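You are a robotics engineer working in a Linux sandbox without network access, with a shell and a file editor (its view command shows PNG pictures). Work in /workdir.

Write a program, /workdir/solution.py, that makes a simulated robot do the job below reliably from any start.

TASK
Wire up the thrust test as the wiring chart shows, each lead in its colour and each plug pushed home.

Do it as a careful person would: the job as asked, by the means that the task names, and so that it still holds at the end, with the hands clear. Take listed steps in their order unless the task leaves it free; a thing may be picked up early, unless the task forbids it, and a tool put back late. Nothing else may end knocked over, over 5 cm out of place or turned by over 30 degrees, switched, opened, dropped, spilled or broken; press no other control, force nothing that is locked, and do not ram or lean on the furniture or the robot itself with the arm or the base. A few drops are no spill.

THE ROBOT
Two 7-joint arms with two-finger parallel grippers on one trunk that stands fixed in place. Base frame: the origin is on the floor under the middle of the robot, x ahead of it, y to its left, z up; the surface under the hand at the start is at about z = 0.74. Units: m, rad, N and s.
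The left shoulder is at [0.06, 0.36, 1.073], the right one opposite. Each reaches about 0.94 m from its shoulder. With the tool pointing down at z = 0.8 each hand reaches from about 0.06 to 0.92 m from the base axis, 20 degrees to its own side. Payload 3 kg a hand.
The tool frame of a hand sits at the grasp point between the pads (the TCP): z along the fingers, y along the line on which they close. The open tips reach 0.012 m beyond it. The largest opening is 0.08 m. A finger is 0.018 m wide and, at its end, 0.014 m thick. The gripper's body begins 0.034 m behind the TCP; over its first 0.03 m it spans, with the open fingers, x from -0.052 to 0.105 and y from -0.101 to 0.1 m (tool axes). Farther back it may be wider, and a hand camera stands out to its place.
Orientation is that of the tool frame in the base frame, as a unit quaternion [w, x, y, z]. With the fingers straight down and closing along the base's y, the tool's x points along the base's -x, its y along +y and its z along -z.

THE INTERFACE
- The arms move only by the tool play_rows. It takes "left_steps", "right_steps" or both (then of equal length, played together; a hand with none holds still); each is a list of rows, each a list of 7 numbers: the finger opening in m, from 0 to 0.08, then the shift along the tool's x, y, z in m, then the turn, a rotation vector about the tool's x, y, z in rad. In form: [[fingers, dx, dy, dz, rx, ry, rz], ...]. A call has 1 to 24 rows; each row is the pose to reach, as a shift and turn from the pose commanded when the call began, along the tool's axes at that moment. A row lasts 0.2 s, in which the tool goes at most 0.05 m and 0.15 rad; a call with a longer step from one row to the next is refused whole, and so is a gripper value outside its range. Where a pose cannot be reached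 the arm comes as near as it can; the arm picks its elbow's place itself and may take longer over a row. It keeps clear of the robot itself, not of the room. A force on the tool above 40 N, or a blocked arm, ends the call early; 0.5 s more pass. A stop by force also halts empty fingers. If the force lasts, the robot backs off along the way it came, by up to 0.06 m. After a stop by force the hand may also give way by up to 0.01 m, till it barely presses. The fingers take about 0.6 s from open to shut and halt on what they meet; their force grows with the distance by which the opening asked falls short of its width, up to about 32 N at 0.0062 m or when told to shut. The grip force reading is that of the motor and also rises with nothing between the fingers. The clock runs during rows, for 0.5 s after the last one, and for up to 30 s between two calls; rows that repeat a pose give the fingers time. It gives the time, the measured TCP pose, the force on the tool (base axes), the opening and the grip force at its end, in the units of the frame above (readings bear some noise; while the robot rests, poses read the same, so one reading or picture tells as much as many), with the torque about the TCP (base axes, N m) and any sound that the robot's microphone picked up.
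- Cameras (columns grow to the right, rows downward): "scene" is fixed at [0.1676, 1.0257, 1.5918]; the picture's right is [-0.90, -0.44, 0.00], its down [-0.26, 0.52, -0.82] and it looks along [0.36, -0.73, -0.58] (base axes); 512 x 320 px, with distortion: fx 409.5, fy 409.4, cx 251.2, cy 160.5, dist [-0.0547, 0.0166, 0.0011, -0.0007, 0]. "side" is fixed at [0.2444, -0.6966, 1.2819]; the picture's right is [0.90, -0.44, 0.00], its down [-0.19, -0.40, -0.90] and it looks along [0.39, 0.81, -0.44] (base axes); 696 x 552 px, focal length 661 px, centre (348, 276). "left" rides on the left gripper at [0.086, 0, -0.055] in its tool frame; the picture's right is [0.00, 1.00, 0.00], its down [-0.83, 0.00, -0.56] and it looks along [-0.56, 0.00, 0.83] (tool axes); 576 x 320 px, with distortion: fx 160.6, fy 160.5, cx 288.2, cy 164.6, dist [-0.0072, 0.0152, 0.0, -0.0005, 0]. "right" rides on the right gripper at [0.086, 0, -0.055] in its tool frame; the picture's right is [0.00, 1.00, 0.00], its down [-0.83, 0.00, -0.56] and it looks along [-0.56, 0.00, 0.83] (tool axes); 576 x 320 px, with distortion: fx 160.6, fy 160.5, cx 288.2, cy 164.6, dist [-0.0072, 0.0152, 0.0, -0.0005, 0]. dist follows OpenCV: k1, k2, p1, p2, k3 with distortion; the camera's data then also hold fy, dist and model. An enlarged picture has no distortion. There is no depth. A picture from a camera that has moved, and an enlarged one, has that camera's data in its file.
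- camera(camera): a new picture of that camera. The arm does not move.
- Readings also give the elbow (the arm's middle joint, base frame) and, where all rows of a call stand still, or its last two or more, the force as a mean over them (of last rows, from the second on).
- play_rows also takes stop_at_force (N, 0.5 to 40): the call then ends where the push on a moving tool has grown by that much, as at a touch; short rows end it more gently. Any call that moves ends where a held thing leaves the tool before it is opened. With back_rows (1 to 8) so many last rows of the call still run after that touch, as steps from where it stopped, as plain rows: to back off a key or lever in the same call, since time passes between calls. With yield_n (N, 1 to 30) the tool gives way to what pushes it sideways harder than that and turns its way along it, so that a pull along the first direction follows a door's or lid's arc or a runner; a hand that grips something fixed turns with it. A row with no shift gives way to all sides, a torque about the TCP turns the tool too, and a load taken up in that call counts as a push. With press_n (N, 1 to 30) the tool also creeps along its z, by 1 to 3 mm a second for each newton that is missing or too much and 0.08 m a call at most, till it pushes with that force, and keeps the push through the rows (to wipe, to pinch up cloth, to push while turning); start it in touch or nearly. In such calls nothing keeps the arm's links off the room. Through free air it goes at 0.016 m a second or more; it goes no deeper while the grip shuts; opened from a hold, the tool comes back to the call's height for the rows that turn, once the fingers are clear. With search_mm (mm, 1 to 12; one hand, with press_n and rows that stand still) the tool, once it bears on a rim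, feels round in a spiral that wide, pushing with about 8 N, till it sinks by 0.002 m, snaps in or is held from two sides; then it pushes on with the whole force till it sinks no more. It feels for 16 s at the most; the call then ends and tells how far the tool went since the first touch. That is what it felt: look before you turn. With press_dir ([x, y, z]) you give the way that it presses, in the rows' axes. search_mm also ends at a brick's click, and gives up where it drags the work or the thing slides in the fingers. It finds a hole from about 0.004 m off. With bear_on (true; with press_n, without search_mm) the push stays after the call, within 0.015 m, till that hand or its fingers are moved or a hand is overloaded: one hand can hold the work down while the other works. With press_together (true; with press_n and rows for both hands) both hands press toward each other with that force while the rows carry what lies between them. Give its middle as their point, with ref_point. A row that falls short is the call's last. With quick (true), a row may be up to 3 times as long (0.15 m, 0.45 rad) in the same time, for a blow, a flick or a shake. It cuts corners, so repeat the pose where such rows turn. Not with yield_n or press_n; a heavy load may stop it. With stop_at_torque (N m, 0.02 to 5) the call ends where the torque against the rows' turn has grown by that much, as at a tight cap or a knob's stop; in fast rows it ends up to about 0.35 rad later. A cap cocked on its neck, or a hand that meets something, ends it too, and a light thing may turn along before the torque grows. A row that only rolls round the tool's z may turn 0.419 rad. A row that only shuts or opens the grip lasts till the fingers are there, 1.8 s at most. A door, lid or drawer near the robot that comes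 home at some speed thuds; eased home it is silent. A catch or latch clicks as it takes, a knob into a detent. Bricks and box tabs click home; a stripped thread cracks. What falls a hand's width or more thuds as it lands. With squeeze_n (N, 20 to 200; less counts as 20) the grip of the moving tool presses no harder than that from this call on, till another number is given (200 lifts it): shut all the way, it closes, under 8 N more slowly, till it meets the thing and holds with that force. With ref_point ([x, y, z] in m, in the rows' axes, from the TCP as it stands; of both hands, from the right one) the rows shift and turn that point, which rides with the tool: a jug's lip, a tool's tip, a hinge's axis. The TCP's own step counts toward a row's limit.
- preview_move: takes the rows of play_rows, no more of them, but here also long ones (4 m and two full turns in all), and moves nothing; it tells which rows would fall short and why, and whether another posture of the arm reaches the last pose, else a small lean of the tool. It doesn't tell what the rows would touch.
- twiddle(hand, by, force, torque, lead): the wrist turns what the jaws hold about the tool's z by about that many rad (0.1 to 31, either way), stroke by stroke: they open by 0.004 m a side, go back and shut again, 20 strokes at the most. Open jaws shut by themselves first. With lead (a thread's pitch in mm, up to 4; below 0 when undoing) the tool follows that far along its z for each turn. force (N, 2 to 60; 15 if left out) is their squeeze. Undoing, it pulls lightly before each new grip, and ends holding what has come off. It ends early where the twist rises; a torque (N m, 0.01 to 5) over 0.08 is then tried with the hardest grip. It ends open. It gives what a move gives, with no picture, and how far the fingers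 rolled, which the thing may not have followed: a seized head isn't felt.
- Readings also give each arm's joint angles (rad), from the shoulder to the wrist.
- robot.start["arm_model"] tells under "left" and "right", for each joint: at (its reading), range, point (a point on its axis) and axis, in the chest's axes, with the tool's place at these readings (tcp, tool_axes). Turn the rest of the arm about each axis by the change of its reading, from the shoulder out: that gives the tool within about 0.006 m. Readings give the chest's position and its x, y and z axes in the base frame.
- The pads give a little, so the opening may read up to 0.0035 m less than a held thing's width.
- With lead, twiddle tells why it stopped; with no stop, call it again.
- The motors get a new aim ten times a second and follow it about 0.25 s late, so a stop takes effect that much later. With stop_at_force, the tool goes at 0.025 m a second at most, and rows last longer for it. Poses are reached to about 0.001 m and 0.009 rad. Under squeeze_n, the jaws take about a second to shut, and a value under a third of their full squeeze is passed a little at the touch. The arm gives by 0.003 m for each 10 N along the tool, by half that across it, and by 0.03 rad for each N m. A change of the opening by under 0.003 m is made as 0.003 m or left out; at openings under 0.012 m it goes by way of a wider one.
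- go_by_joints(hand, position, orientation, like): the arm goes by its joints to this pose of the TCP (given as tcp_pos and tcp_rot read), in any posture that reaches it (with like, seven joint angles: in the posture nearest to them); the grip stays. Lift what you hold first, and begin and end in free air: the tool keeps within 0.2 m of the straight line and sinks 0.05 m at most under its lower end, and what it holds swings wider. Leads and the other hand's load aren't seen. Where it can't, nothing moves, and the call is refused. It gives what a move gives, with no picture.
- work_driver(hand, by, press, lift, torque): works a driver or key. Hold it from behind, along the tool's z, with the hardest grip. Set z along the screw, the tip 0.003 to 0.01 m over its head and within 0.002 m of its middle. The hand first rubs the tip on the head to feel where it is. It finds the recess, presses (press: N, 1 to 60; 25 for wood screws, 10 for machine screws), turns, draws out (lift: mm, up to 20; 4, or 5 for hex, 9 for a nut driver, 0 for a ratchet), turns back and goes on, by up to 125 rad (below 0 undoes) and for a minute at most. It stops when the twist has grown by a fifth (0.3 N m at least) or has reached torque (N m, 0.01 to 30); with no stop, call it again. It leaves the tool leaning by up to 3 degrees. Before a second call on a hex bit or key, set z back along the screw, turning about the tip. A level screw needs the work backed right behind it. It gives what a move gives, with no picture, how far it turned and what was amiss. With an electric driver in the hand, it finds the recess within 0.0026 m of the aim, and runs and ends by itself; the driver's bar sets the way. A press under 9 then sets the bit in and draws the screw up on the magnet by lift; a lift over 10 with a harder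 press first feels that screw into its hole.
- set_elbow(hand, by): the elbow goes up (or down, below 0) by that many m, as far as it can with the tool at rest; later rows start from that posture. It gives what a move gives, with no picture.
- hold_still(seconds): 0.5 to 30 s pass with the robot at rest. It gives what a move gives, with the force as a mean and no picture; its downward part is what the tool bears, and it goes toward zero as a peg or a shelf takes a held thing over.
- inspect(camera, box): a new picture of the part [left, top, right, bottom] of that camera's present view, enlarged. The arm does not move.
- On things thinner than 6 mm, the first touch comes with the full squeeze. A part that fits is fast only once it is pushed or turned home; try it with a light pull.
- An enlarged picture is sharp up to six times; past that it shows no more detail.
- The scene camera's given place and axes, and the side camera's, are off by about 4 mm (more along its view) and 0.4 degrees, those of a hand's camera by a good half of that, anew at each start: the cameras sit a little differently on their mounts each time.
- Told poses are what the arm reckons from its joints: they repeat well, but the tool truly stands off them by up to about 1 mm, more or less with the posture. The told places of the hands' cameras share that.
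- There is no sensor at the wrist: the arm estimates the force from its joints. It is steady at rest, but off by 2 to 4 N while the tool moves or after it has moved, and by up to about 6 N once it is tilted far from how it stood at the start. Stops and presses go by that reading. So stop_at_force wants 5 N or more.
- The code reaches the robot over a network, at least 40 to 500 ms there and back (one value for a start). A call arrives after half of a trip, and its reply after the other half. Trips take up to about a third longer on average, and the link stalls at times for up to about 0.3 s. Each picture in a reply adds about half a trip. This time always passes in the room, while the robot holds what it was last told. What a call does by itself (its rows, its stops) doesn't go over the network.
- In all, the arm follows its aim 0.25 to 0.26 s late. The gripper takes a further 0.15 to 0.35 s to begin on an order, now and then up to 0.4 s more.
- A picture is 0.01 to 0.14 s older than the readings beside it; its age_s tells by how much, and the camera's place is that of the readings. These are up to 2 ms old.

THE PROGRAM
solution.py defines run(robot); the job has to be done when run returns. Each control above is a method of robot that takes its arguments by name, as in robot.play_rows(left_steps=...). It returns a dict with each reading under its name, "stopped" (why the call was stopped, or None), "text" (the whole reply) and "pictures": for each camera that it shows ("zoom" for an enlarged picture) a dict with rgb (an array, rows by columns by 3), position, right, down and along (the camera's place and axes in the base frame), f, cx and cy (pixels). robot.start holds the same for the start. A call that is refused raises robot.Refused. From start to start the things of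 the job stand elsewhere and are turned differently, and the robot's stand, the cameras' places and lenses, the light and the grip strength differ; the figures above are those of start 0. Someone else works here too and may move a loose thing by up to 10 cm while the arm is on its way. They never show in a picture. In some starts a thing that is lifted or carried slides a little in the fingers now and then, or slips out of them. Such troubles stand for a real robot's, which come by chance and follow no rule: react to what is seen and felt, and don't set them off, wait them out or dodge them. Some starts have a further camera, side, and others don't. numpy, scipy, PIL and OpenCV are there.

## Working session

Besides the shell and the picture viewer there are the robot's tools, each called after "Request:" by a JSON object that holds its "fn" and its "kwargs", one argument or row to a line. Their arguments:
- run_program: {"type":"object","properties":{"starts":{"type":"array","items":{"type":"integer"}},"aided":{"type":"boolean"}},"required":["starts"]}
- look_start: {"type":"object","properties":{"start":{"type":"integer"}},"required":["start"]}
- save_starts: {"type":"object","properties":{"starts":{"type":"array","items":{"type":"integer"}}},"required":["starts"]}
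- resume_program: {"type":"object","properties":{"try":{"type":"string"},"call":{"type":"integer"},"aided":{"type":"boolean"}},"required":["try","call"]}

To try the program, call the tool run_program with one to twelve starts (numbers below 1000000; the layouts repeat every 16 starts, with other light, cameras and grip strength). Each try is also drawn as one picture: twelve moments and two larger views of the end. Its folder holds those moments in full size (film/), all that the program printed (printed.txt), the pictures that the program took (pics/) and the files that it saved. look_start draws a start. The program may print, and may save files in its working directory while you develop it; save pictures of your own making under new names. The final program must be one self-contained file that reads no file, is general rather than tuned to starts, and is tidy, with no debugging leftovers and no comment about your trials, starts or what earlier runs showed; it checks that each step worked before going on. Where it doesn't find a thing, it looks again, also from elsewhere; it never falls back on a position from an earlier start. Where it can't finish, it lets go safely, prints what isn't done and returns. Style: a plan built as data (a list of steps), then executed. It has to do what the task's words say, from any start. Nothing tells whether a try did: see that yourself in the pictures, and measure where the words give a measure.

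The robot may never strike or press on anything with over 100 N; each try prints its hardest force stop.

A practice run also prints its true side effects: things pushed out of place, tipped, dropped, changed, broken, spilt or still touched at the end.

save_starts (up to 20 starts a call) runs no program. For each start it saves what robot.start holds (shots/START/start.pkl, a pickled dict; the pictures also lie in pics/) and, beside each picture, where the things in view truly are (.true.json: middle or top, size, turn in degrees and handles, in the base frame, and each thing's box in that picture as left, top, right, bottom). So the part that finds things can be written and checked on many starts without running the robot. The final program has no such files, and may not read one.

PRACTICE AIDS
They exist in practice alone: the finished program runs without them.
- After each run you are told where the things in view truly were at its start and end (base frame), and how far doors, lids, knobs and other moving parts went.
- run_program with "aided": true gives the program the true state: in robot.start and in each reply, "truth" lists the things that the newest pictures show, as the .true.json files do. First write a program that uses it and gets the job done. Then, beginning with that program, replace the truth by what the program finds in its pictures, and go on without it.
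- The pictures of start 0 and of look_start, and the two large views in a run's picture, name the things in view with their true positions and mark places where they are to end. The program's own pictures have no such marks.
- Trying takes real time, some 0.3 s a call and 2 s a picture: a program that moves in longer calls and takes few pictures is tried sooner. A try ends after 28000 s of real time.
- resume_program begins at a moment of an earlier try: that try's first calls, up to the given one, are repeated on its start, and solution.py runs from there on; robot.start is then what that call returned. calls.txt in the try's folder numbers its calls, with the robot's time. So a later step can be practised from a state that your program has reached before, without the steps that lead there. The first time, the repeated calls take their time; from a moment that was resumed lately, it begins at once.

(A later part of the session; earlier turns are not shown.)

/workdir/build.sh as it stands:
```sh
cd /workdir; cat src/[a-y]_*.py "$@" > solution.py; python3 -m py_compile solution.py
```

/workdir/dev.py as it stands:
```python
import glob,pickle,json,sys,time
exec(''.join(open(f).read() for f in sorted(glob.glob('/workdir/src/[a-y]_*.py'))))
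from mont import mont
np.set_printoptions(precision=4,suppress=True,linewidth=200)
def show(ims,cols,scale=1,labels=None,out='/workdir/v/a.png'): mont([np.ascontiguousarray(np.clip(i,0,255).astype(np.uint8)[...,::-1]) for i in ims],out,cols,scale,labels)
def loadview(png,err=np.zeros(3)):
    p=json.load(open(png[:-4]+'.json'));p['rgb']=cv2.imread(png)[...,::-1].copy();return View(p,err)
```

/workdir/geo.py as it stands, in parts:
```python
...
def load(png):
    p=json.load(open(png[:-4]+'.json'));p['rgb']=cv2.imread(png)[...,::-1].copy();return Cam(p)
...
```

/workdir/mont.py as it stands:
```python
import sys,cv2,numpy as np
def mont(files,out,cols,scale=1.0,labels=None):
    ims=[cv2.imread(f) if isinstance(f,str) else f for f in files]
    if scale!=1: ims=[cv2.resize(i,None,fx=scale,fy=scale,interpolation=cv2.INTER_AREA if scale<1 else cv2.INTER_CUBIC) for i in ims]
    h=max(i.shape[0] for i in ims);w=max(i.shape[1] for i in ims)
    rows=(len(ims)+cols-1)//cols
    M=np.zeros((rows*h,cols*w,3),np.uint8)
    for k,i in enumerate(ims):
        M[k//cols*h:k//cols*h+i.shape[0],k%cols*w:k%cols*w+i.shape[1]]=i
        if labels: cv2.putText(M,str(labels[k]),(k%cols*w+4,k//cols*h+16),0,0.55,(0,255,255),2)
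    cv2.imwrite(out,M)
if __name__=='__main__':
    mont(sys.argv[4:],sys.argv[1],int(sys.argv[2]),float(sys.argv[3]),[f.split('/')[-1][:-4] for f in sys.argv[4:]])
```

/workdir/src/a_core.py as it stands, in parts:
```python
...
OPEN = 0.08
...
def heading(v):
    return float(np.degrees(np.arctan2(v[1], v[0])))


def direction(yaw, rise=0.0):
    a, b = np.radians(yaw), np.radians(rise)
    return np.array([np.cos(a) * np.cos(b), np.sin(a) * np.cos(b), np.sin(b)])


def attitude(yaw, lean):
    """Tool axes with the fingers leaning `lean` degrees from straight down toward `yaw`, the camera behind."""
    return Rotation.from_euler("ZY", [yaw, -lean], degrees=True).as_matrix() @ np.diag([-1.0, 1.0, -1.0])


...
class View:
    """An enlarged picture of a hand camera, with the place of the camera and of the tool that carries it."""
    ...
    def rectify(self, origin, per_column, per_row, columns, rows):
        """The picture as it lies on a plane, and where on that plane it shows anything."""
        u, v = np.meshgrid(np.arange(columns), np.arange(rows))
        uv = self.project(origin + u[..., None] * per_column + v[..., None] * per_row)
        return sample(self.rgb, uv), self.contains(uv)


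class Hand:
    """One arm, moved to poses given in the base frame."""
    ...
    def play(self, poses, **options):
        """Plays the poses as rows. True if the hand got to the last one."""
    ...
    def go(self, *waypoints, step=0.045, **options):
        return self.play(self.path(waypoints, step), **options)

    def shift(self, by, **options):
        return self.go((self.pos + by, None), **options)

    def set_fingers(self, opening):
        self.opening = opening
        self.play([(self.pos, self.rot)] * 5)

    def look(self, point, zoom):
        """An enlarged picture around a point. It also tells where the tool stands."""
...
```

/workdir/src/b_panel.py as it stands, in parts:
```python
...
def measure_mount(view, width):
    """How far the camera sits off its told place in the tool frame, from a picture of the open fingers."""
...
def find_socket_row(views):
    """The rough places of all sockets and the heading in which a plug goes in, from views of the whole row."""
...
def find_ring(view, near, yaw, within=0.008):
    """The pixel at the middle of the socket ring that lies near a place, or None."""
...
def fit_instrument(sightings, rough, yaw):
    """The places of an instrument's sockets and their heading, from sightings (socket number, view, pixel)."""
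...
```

View /workdir/start0/pics/000_side.png

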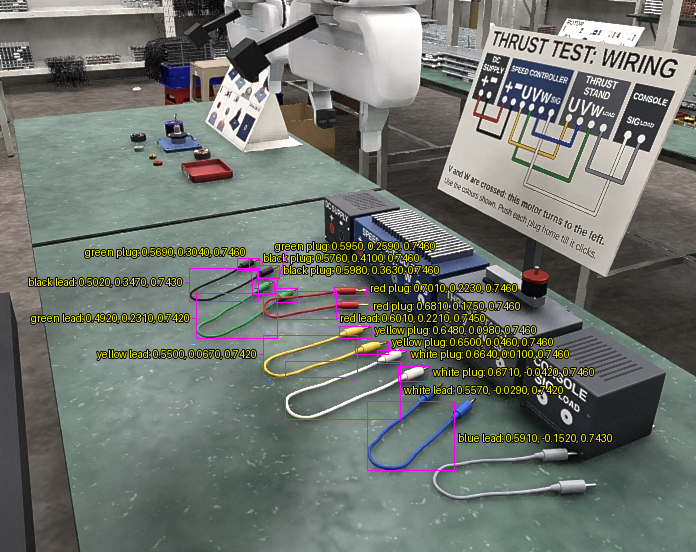

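```bash
cd /workdir; cat t3.py | head -60; python3 - <<'E'
from dev import *
import glob
for r in sorted(glob.glob('runs/007_*')):
    log=pickle.load(open(r+'/log.pkl','rb'))
    print(r,[(s,t,p['rgb'].shape,round(p['f'])) for s,t,w,p in log][:3])
E
```

```text
from dev import *
for d in sorted(glob.glob('runs/007*')):
    log=pickle.load(open(d+'/log.pkl','rb'))
    for s,tag,w,p in log:
        v=View(p,np.zeros(3))
        if tag=='finger':
            e=measure_mount(v,w);v=View(p,e)
            pts=np.array([(0.0094,sg*(w/2+0.0116),z) for sg in(1,-1) for z in np.linspace(-0.005,0.005,9)])@v.tool_rot.T+v.tool_pos
            ft=tint(sample(v.rgb,v.project(pts)).mean(0));print(d[9:],s,'finger',ft.round(2));n=0
        if tag!='table':continue
        n+=1
        if n!=(3 if s=='left' else 3) and not(s=='right' and n==4):continue
        rgb,ok=v.rectify(np.array([0.76,v.pos[1]+0.35,0.7465]),-Y*.001,-X*.001,700,230)
        t=tint(cv2.GaussianBlur(rgb,(0,0),0.8));tb=np.median(t[ok],0)
        bg=np.stack([ndimage.median_filter(t[::4,::4,c],13) for c in range(3)],-1);bg=cv2.resize(bg,t.shape[1::-1])
        e=t-bg;fg=((np.hypot(e[...,0],e[...,1])>0.09)|(e[...,2]<-0.5))&ok
        fg=ndimage.binary_erosion(fg,np.ones((7,7)));lab,k=ndimage.label(fg);out=[]
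        for i in range(1,k+1):
            m=lab==i
            if 70<m.sum()<450:
                q=np.median(t[m],0);out.append((np.argwhere(m)[:,1].mean(),'(%.2f %.2f|%.2f %.2f)'%(q[0]-ft[0],q[1]-ft[1],q[2]-tb[2],np.median(e[m][:,2]))))
        print('    T(%.2f %.2f)'%tuple(tb[:2]-ft[:2]),' '.join(o[1] for o in sorted(out)[::2]))
runs/007_start1 [('left', 'finger', (320, 576, 3), 402), ('left', 'table', (320, 576, 3), 403), ('left', 'table', (320, 576, 3), 403)]
runs/007_start100 [('left', 'finger', (320, 576, 3), 402), ('left', 'table', (320, 576, 3), 403), ('left', 'table', (320, 576, 3), 403)]
runs/007_start105 [('left', 'finger', (320, 576, 3), 402), ('left', 'table', (320, 576, 3), 403), ('left', 'table', (320, 576, 3), 403)]
runs/007_start21 [('left', 'finger', (320, 576, 3), 402), ('left', 'table', (320, 576, 3), 403), ('left', 'table', (320, 576, 3), 403)]
runs/007_start42 [('left', 'finger', (320, 576, 3), 402), ('left', 'table', (320, 576, 3), 403), ('left', 'table', (320, 576, 3), 403)]
runs/007_start63 [('left', 'finger', (320, 576, 3), 402), ('left', 'table', (320, 576, 3), 403), ('left', 'table', (320, 576, 3), 403)]
```

```bash
cd /workdir; cat > t4.py <<'E'
from dev import *
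ims=[];labs=[]
for d in sorted(glob.glob('runs/007*'))[:6]:
    log=pickle.load(open(d+'/log.pkl','rb'))
    M=np.zeros((420,1100,3),np.float32)
    for s,tag,w,p in log:
        if tag=='finger': e=measure_mount(View(p,np.zeros(3)),w)
        if tag!='table':continue
        v=View(p,e)
        rgb,ok=v.rectify(np.array([0.84,0.6,0.7465]),-Y*.001,-X*.001,1100,420)
        M[ok]=rgb[ok]
    ims.append(M);labs.append(d)
show(ims,2,0.85,labs)
E
python3 t4.py
```

```text
(no output)
```

View /workdir/v/a.png

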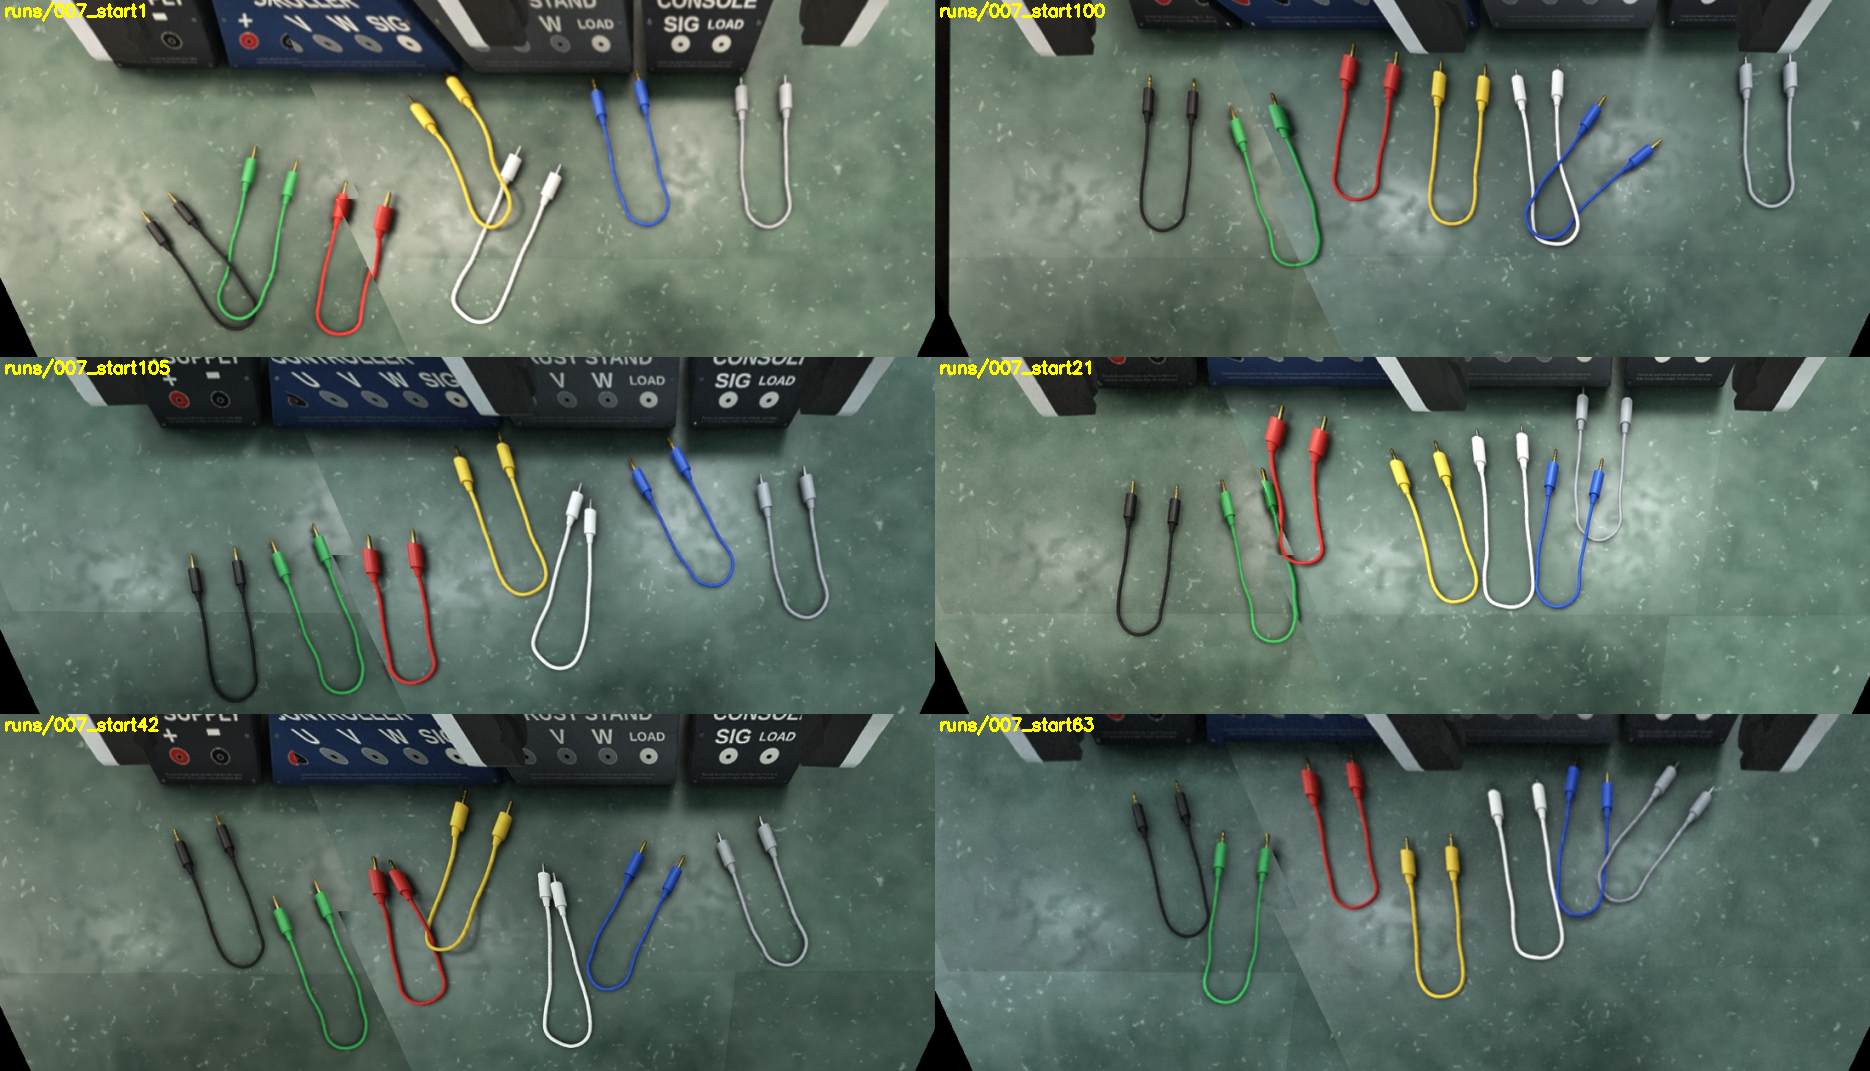

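```bash
cd /workdir; ls runs/006_start0/pics | grep png | tr '\n' ' '; python3 mont.py v/a.png 2 1.3 runs/006_start0/pics/{011,015,066,071}*.png; python3 -c "import torch" ; nproc; free -g | head -2; python3 -c "import scipy,cv2,numpy;print(scipy.__version__,cv2.__version__,numpy.__version__)"
```

```text
000_left.png 000_right.png 000_scene.png 000_side.png 002_side.png 010_left.png 011_zoom.png 014_left.png 015_zoom.png 018_side.png 019_zoom.png 023_side.png 024_zoom.png 028_side.png 029_zoom.png 030_side.png 037_left.png 038_zoom.png 042_left.png 043_zoom.png 045_side.png 047_zoom.png 051_side.png 052_zoom.png 055_side.png 056_zoom.png 058_side.png 065_left.png 066_zoom.png 070_left.png 071_zoom.png 073_side.png 075_zoom.png 079_side.png 080_zoom.png 084_side.png 085_zoom.png 2
               total        used        free      shared  buff/cache   available
Mem:               3           0           3           0           0           3
1.16.1 4.12.0 2.3.5Traceback (most recent call last):
  File "<string>", line 1, in <module>
    import torch
ModuleNotFoundError: No module named 'torch'
```

View /workdir/v/a.png

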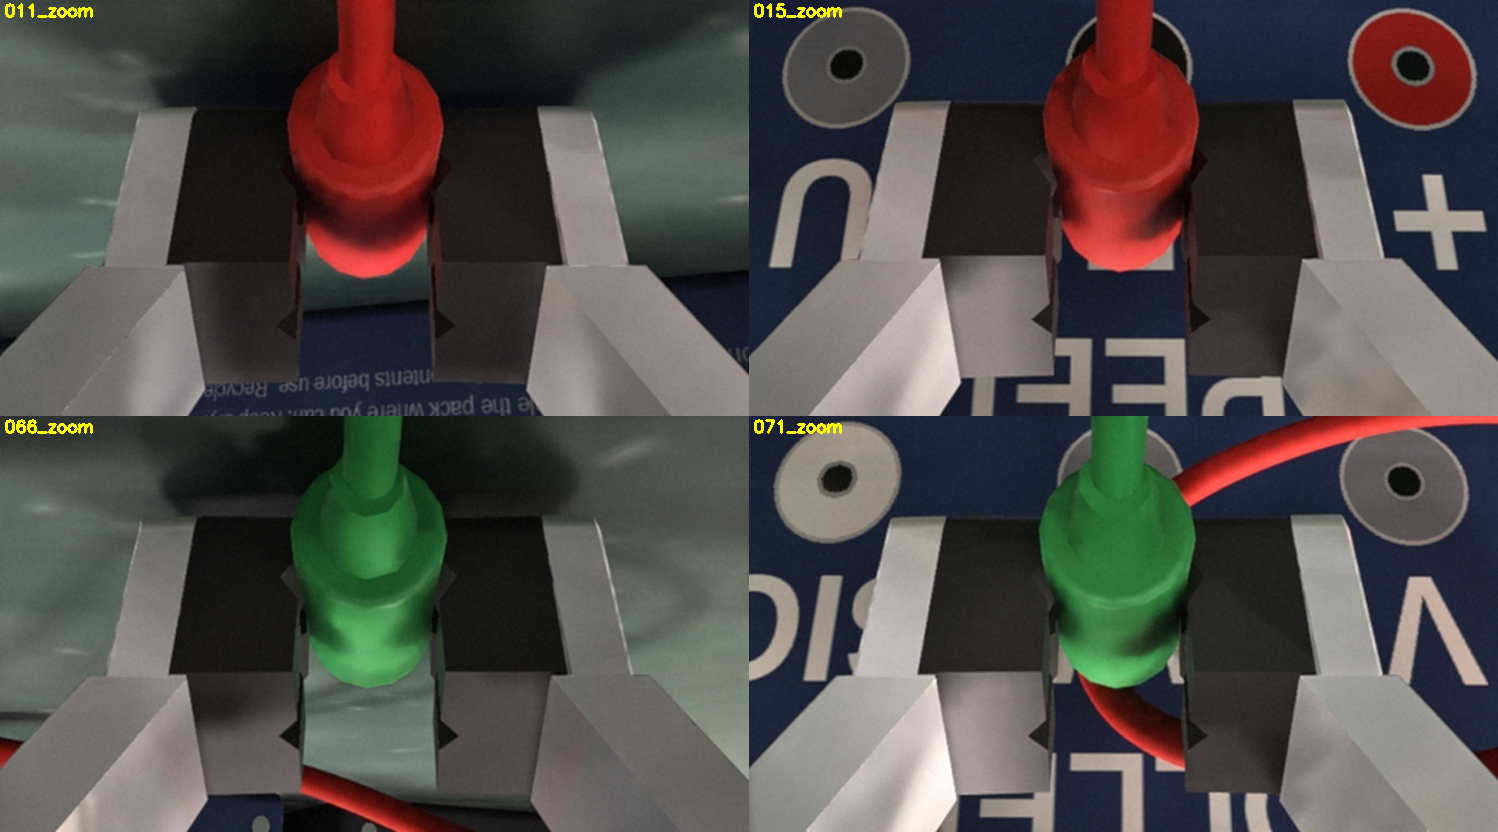

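```bash
cd /workdir; cat > exp2.py <<'E'

# ---- experiment
import pickle
LEAN=20
class Spy:
    def __init__(s,r): s.r=r;s.start=r.start;s.Refused=r.Refused;s.truth=[];s.log=[];s.tag='';s.last=r.start
    def __getattr__(s,n):
        f=getattr(s.r,n)
        def g(**k):
            o=f(**k)
            if 'clock' in o: s.last=o
            if n=='inspect':
                s.truth=o.get('truth',[])
                s.log.append(dict(tag=s.tag,side=k['camera'],pic=o['pictures']['zoom'],truth=s.truth,width=s.last.get(k['camera']+'_grip_width')))
            return o
        return g
def true_plugs(spy,c):
    out=[]
    T=spy.truth if isinstance(spy.truth,list) else spy.truth.get('things')
    for t in T:
        if t['name']==c+' plug':
            a=direction(t['yaw']+90,90-t['tilt']); back=0.010 if t['size'][2]>0.054 else 0.012
            out.append((np.array(t['centre'])+a*back+[0,0,0.0005],a,t))
    return out
def survey(h,spy,rough,yaw,ks):
    sight={}
    ys=np.linspace(rough[ks[0],1]-0.02,rough[ks[-1],1]+0.02,5)
    for y in ys:
        x=np.interp(-y,-rough[:,1],rough[:,0])
        h.go(([x-0.07,y,0.84],attitude(yaw,25)))
        spy.tag='sockets';v=h.look([x,y,0.78],2)
        for k in range(14):
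            if abs(rough[k,1]-y)<0.11:
                uv=find_ring(v,rough[k],yaw)
                if uv is not None: sight.setdefault(k,[]).append((v,uv))
    out={};k0=0
    for name,labels,_ in INSTRUMENTS:
        n=len(labels);S=[(k-k0,v,uv) for k in range(k0,k0+n) for v,uv in sight.get(k,[])]
        try:
            pl,yw=fit_instrument(S,rough[k0:k0+n],yaw)
            for k in range(n): out[k0+k]=pl[k]
            print(h.side,name,len(S),pl[0].round(4),round(yw,2))
        except Setback as e: pass
        k0+=n
    h.shift([-0.05,0,0.1])
    return out
def park(h): h.go((h.pos*[1,1,0]+[0,0,max(h.pos[2],0.95)],None),([0.42,0.5*h.sign,1.05],attitude(0,0)))
BODY=np.array([(x,y,z) for x,z in[(-.025,-.034),(.025,-.034),(-.03,-.05),(.03,-.05),(-.03,-.08),(.03,-.08)] for y in(-.101,.101)]+[(-.052,y,z) for y in(-.03,.03) for z in(-.047,-.06,-.082)]+[(x,y,z) for x,z in[(.096,-.049),(.105,-.068)] for y in(-.02,.02)])
def clear(pos,rot,P):
    q=BODY@rot.T+pos
    return np.min(np.maximum(P-q[:,0],q[:,2]-0.846))
def run(robot):
    spy=Spy(robot)
    try: main(spy)
    finally: pickle.dump(spy.log,open('log.pkl','wb'))
def main(spy):
    L,R=Hand(spy,'left'),Hand(spy,'right');views=[]
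    for h in (R,L):
        s=h.sign
        if h is R: park(L)
        h.go(([0.58,0.22*s+0.04,1.0],attitude(0,-10)))
        spy.tag='finger';h.mount_error=measure_mount(h.look(h.pos,2.5),h.width)
        h.go(([0.55,0.2*s+0.05,0.92],attitude(0,25)))
        spy.tag='panel'
        for dy in (-0.11,0.11): views.append(h.look([0.79,h.pos[1]+dy,0.78],3))
        park(h)
    rough,yaw=find_socket_row(views);P=rough[:,0].mean()
    for h,ks in ((L,[k for k in range(14) if rough[k,1]>-0.03]),(R,[k for k in range(14) if rough[k,1]<0.03])):
        h.sock=survey(h,spy,rough,yaw,ks);park(h)
    chart=dict(red=(0,2),black=(1,3),yellow=(4,8),green=(5,10),blue=(6,9),white=(7,12),grey=(11,13))
    cur=[None]
    def use(h):
        if cur[0] is not None and cur[0] is not h: park(cur[0])
        cur[0]=h
    guess=dict(black=.36,green=.25,red=.17,yellow=.06,white=-.03,blue=-.17,grey=-.3)
    def over(h,y,tag):
        use(h);h.go(([P-0.13,y,0.98],attitude(0,-5)));spy.tag=tag;h.look([P-0.14,y,0.74],1.7)
    for c in ['grey','blue','white','yellow','red','black','green']:
        a,b=chart[c];y=guess[c]
        over(L if y>0 else R,y,'over '+c)
        pl=sorted(true_plugs(spy,c),key=lambda p:-p[0][1])
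        if len(pl)<2: print(c,'not seen',len(pl));continue
        ym=(pl[0][0][1]+pl[1][0][1])/2
        order=[(a,0),(b,1)] if abs(rough[a,1]-ym)<abs(rough[b,1]-ym) else [(b,1),(a,0)]
        for n,(k,i) in enumerate(order):
            h=L if rough[k,1]>0 else R
            if n==0: sh,ax,t=pl[i]
            else:
                y=(rough[k,1]+rough[order[0][0],1]+other[1])/3
                over(cur[0],y,'over2 '+c)
                f=[p for p in true_plugs(spy,c) if np.linalg.norm(p[0]-rough[order[0][0]])>0.012]
                if not f: print(c,'second not seen');break
                sh,ax,t=f[0]
            other=pl[1-i][0]
            print(c,n,'sock',k,'at dx %.3f dy %.3f z %.3f yaw %.0f tilt %.0f'%(P-sh[0],sh[1]-rough[k,1],sh[2],heading(ax),t['tilt']),end=' | ')
            g=sh-direction(heading(ax))*0.020;g[2]=max(0.7555,sh[2]+0.008)
            best=None
            for dev in (0,-10,10,-20,20,-30,30):
                rot=attitude(heading(ax)+dev,LEAN)
                if clear(g,rot,P)>0.004: best=dev;break
            if best is None: print('no room');break
            use(h);h.opening=0.06
            up=np.array([g[0],g[1],0.90])
            ok=h.go((up-rot[:,2]*[1,1,0]*0.0,attitude(heading(ax)+best,0)))
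            spy.tag='near '+c;h.look(sh,3)
            h.opening=0.026
            ok=h.go((g+Z*0.09,rot)) and ok
            if not ok: print('no reach');park(h);cur[0]=None;break
            spy.tag='near2 '+c;h.look(sh,3)
            h.go((g+Z*0.02,rot),step=0.02)
            h.go((g,rot),stop_at_force=8);st=h.stopped
            h.set_fingers(0.0);w=h.width
            hold=h.pos[2]-sh[2]
            h.go((h.pos*[1,1,0]+Z*0.85,None),step=0.03)
            spy.tag='held '+c;h.look(h.pos+h.rot@[0.005,0,0.008],5)
            S=h.sock[k];rot=attitude(yaw,LEAN);e=S-direction(yaw)*0.020+Z*hold
            pre=e-direction(yaw)*0.023
            ok=h.go((pre*[1,1,0]+Z*0.85,rot),step=0.03)
            h.go((pre+Z*0.02,rot),step=0.02);h.go((pre,rot),stop_at_force=8)
            spy.tag='pre '+c;h.look(h.pos+h.rot@[0.005,0,0.008],5)
            h.go((pre,rot))
            h.go((e+direction(yaw)*0.003,rot),stop_at_force=8);hd=h.heard
            h.play([(h.pos,h.rot)]*8,press_n=28,press_dir=list(h.rot.T@direction(yaw)));hd+=h.heard
            h.pos=h.told_pos
            print('dev',best,'stop',bool(st),'w %.4f'%w,ok,hd,'depth %.4f'%(h.told_pos[0]-e[0]))
            h.set_fingers(0.024)
            h.go((h.pos+[-0.012,0,0.03],None),step=0.015);h.go((h.pos+[-0.03,0,0.08],None))
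            h.opening=OPEN
    park(cur[0])
E
bash build.sh exp2.py
```

```text
(no output)
```

Request:
{"fn": "run_program", "kwargs": {
  "starts": [0,3],
  "aided": true
}}

```text
start 0: the program crashed; ended at 341 s after 222 calls; force stops 0; side effects: none; picture: runs/008_start0/film.png
truly, at the start (base frame, m): black lead middle [0.502, 0.347, 0.743]; black plug middle [0.576, 0.41, 0.746], turned -65.0 degrees; black plug middle [0.598, 0.363, 0.746], turned -65.0 degrees; green lead middle [0.492, 0.231, 0.742]; green plug middle [0.569, 0.304, 0.746], turned -60.0 degrees; green plug middle [0.595, 0.259, 0.746], turned -60.0 degrees; red lead middle [0.601, 0.221, 0.745]; red plug middle [0.701, 0.223, 0.746], turned -112.0 degrees; red plug middle [0.681, 0.175, 0.746], turned -113.0 degrees; yellow lead middle [0.55, 0.067, 0.742]; yellow plug middle [0.648, 0.098, 0.746], turned -87.0 degrees; yellow plug middle [0.65, 0.046, 0.746], turned -87.0 degrees; white lead middle [0.557, -0.029, 0.742]; white plug middle [0.664, 0.01, 0.746], turned -83.0 degrees; white plug middle [0.671, -0.042, 0.746], turned -83.0 degrees; blue lead middle [0.591, -0.152, 0.743]
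truly, at the end (base frame, m): black lead middle [0.662, 0.324, 0.765]; black plug middle [0.75, 0.383, 0.78], turned -90.0 degrees; black plug middle [0.75, 0.259, 0.78], turned -90.0 degrees; green lead middle [0.647, 0.152, 0.752]; green plug middle [0.75, 0.173, 0.78], turned -90.0 degrees; green plug middle [0.607, 0.25, 0.747], turned 24.0 degrees; red lead middle [0.664, 0.309, 0.758]; red plug middle [0.699, 0.228, 0.747], turned 179.0 degrees; red plug middle [0.75, 0.303, 0.78], turned -90.0 degrees; yellow lead middle [0.63, 0.0, 0.754]; yellow plug middle [0.652, 0.097, 0.747], turned -41.0 degrees; yellow plug middle [0.75, 0.014, 0.78], turned -90.0 degrees; white lead middle [0.671, -0.055, 0.763]; white plug middle [0.748, 0.087, 0.78], turned -90.0 degrees; white plug middle [0.748, -0.198, 0.779], turned -90.0 degrees; blue lead middle [0.591, -0.152, 0.743]
left supply 3 [0.7588 0.4269 0.7798] -0.05
left controller 13 [0.7588 0.303  0.78  ] 0.17
left stand 5 [0.7593 0.015  0.7802] 0.21
right stand 14 [0.7605 0.0136 0.7795] -0.2
right console 5 [ 0.7598 -0.1991  0.7795] -0.01
grey not seen 0
blue not seen 0
white 0 sock 7 at dx 0.084 dy -0.075 z 0.746 yaw 7 tilt 90 | dev 0 stop False w 0.0117 True snap depth 0.0023
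white 1 sock 12 at dx 0.074 dy 0.153 z 0.747 yaw -41 tilt 90 | dev 0 stop False w 0.0114 True snap depth -0.0016
yellow 0 sock 8 at dx 0.100 dy 0.033 z 0.746 yaw 3 tilt 90 | dev 0 stop False w 0.0117 True snap depth 0.0030
yellow 1 sock 4 at dx 0.101 dy -0.111 z 0.747 yaw 49 tilt 90 | dev 0 stop False w 0.0000 True  depth 0.0432
red 0 sock 2 at dx 0.070 dy -0.131 z 0.746 yaw -23 tilt 90 | dev 0 stop False w 0.0114 True snap depth 0.0023
red 1 sock 0 at dx 0.061 dy -0.207 z 0.747 yaw -83 tilt 90 | no room
black 0 sock 1 at dx 0.175 dy 0.031 z 0.746 yaw 25 tilt 90 | dev 0 stop False w 0.0114 True snap depth 0.0033
black 1 sock 3 at dx 0.150 dy 0.089 z 0.747 yaw -71 tilt 90 | dev 0 stop False w 0.0120 True snap depth 0.0007
green 0 sock 5 at dx 0.182 dy 0.136 z 0.746 yaw 30 tilt 90 | dev 0 stop False w 0.0114 True snap depth 0.0013
green 1 sock 10 at dx 0.157 dy 0.331 z 0.747 yaw 114 tilt 90 | no reach
Traceback (most recent call last):
  File "solution.py", line 429, in run
    try: main(spy)
         ~~~~^^^^^
  File "solution.py", line 504, in main
    park(cur[0])
    ~~~~^^^^^^^^
  File "solution.py", line 422, in park
    def park(h): h.go((h.pos*[1,1,0]+[0,0,max(h.pos[2],0.95)],None),([0.42,0.5*h.sign,1.05],attitude(0,0)))
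                 ^^^^
AttributeError: 'NoneType' object has no attribute 'go'

start 3: the program ran to its end; ended at 284 s after 219 calls; force stops 1, the hardest at 40 N; side effects: none; picture: runs/008_start3/film.png
truly, at the start (base frame, m): black lead middle [0.651, 0.309, 0.743]; black plug middle [0.726, 0.371, 0.746], turned -65.0 degrees; black plug middle [0.747, 0.324, 0.746], turned -65.0 degrees; green lead middle [0.613, 0.226, 0.742]; green plug middle [0.71, 0.273, 0.746], turned -78.0 degrees; green plug middle [0.72, 0.222, 0.746], turned -78.0 degrees; red lead middle [0.671, 0.148, 0.743]; red plug middle [0.763, 0.179, 0.746], turned -87.0 degrees; red plug middle [0.766, 0.127, 0.746], turned -87.0 degrees; yellow lead middle [0.654, 0.075, 0.742]; yellow plug middle [0.754, 0.055, 0.746], turned -116.0 degrees; yellow plug middle [0.732, 0.008, 0.746], turned -116.0 degrees; white lead middle [0.637, -0.067, 0.742]; white plug middle [0.751, -0.052, 0.746], turned -96.0 degrees; white plug middle [0.745, -0.104, 0.746], turned -96.0 degrees; blue lead middle [0.639, -0.196, 0.743]
truly, at the end (base frame, m): black lead middle [0.685, 0.281, 0.75]; black plug middle [0.796, 0.333, 0.78], turned -90.0 degrees; black plug middle [0.697, 0.15, 0.747], turned -153.0 degrees; green lead middle [0.701, 0.158, 0.749]; green plug middle [0.8, 0.123, 0.78], turned -90.0 degrees; green plug middle [0.714, 0.237, 0.747], turned 15.0 degrees; red lead middle [0.739, 0.168, 0.767]; red plug middle [0.79, 0.171, 0.748], turned 152.0 degrees; red plug middle [0.796, 0.252, 0.78], turned -89.0 degrees; yellow lead middle [0.688, -0.023, 0.753]; yellow plug middle [0.758, 0.051, 0.747], turned -65.0 degrees; yellow plug middle [0.8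, -0.036, 0.78], turned -90.0 degrees; white lead middle [0.721, -0.104, 0.775]; white plug middle [0.798, 0.038, 0.78], turned -90.0 degrees; white plug middle [0.793, -0.249, 0.78], turned -90.0 degrees; blue lead middle [0.639, -0.196, 0.743]
left supply 4 [0.8102 0.3762 0.7804] -0.07
left controller 16 [0.8097 0.2524 0.7801] -0.02
right stand 14 [ 0.8103 -0.0363  0.7798] -0.17
right console 5 [ 0.8096 -0.2496  0.7796] -0.29
grey not seen 0
blue not seen 0
white 0 sock 7 at dx 0.045 dy -0.090 z 0.746 yaw -6 tilt 90 | dev 0 stop False w 0.0115 True snap depth 0.0010
white 1 sock 12 at dx 0.050 dy 0.140 z 0.747 yaw -38 tilt 90 | dev 10 stop False w 0.0118 True  depth -0.0021
yellow 0 sock 8 at dx 0.067 dy 0.040 z 0.746 yaw -26 tilt 90 | dev 0 stop False w 0.0115 True snap depth 0.0002
yellow 1 sock 4 at dx 0.041 dy -0.111 z 0.747 yaw 26 tilt 90 | dev 0 stop True w 0.0000 True  depth 0.0076
red 0 sock 2 at dx 0.032 dy -0.124 z 0.746 yaw 3 tilt 90 | dev 0 stop False w 0.0115 True  depth -0.0021
red 1 sock 0 at dx 0.042 dy -0.194 z 0.750 yaw -59 tilt 83 | no room
black 0 sock 1 at dx 0.073 dy 0.042 z 0.746 yaw 25 tilt 90 | dev 0 stop False w 0.0115 True  depth -0.0032
black 1 sock 3 at dx 0.044 dy 0.115 z 0.746 yaw 24 tilt 90 | dev 0 stop False w 0.0115 True  depth 0.0078
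green 0 sock 5 at dx 0.088 dy 0.152 z 0.747 yaw 12 tilt 90 | dev 0 stop False w 0.0120 True snap depth 0.0048
green 1 sock 10 at dx 0.097 dy 0.369 z 0.747 yaw 105 tilt 90 | no room
```

View /workdir/runs/008_start0/film.png

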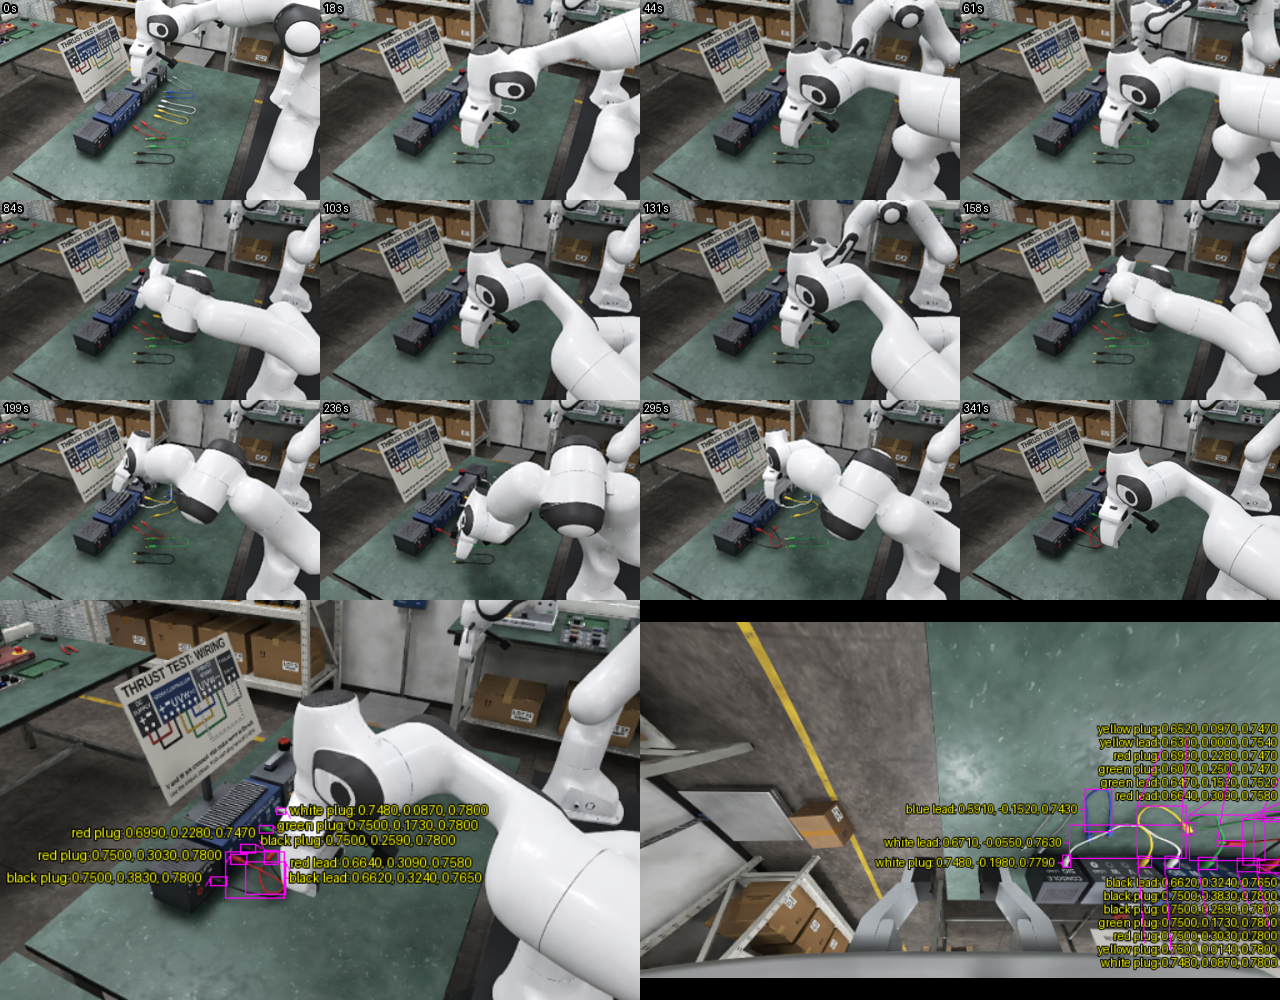

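```bash
cd /workdir; ls runs/008_start0 runs/008_start0/film; python3 - <<'E'
from dev import *
log=pickle.load(open('runs/008_start0/log.pkl','rb'))
L=[l for l in log if l['tag'].startswith('over')]
show([l['pic']['rgb'][::-1,::-1] for l in L],3,1.0,[l['tag'] for l in L])
E
```

```text
runs/008_start0:
calls.txt
film
film.png
log.pkl
pics
printed.txt
solution.py

runs/008_start0/film:
00_0s.png
01_18s.png
02_44s.png
03_61s.png
04_84s.png
05_103s.png
06_131s.png
07_158s.png
08_199s.png
09_236s.png
10_295s.png
11_341s.png
```

View /workdir/v/a.png

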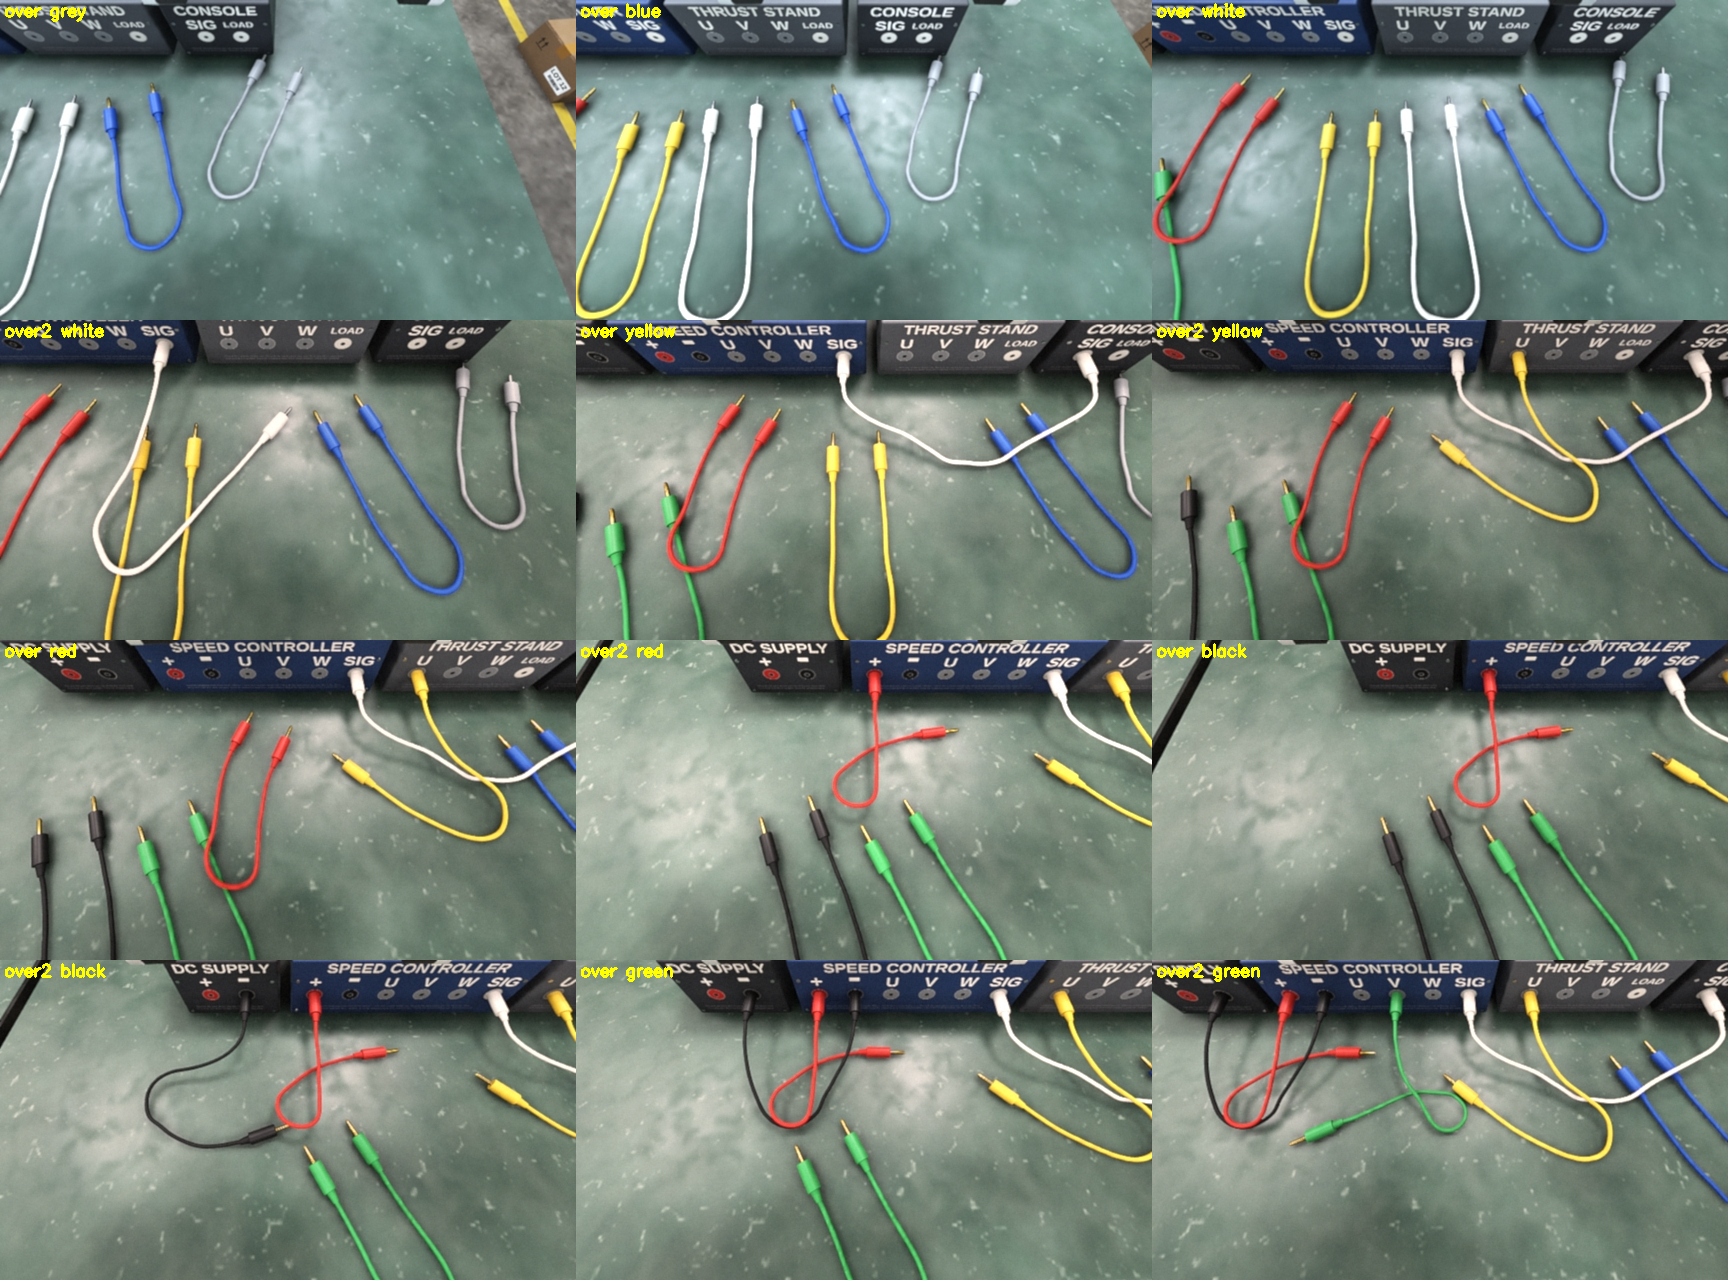

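```bash
cd /workdir; sed -n 60,100p runs/008_start3/calls.txt | cut -c1-260
```

```text
60 76.4 s play_rows
61 79.2 s play_rows
62 80.4 s play_rows
63 81.4 s play_rows
64 83.2 s play_rows
65 83.2 s inspect
66 87.3 s play_rows
67 90.5 s play_rows
68 90.5 s inspect
69 91.8 s play_rows
70 91.8 s inspect
71 93.2 s play_rows
72 94.6 s play_rows
73 96.4 s play_rows
74 97.8 s play_rows
75 97.8 s inspect
76 99.7 s play_rows
77 101.0 s play_rows
78 102.3 s play_rows
79 102.4 s inspect
80 103.2 s play_rows
81 104.6 s play_rows
82 106.8 s play_rows
83 109.6 s play_rows
84 110.8 s play_rows
85 111.7 s play_rows
86 114.8 s play_rows
87 118.6 s play_rows
88 118.7 s inspect
89 122.6 s play_rows
90 127.0 s play_rows
91 127.0 s inspect
92 129.0 s play_rows
93 129.1 s inspect
94 130.5 s play_rows
95 131.9 s play_rows
96 133.8 s play_rows
97 135.3 s play_rows
98 135.4 s inspect
99 136.8 s play_rows
100 138.0 s play_rows
```

```bash
cd /workdir; python3 - <<'E'
from dev import *
ims=[];labs=[]
for r in ('0','3'):
    log=pickle.load(open('runs/008_start%s/log.pkl'%r,'rb'))
    L=[l for l in log if l['tag'].endswith('yellow')][-4:]
    ims+=[l['pic']['rgb'][::-1,::-1] for l in L];labs+=[l['tag'] for l in L]
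    for l in L:
        v=View(l['pic'],np.zeros(3));print(l['tag'],l['side'],v.tool_pos,heading(v.tool_rot[:,1])-90,v.tool_rot[:,2],[t for t in l['truth'] if t['name']=='yellow plug'][0]['centre'])
show(ims,4,.8,labs)
E
```

```text
near yellow left [0.6461 0.0904 0.8998] 49.01182099739313 [ 0.0017  0.0029 -1.    ] [0.652, 0.097, 0.747]
near2 yellow left [0.6457 0.0899 0.846 ] 48.51573703430316 [ 0.2199  0.2592 -0.9405] [0.652, 0.097, 0.747]
held yellow left [0.6471 0.0918 0.8494] 48.492927652980285 [ 0.2047  0.2517 -0.9459] [0.652, 0.097, 0.747]
pre yellow left [0.7177 0.2156 0.8619] -0.29324755188702056 [ 0.3424  0.0005 -0.9395] [0.652, 0.097, 0.747]
near yellow left [0.7494 0.0463 0.8986] 26.032235542428324 [-0.002   0.0049 -1.    ] [0.758, 0.051, 0.747]
near2 yellow left [0.7483 0.0473 0.8446] 26.096408459871 [ 0.3092  0.1541 -0.9384] [0.758, 0.051, 0.747]
held yellow left [0.751  0.0455 0.8452] 25.943148718580773 [ 0.3066  0.1498 -0.94  ] [0.758, 0.051, 0.747]
pre yellow left [0.7663 0.1664 0.8158] -0.14293061446788613 [ 0.3406 -0.0024 -0.9402] [0.758, 0.051, 0.747]
```

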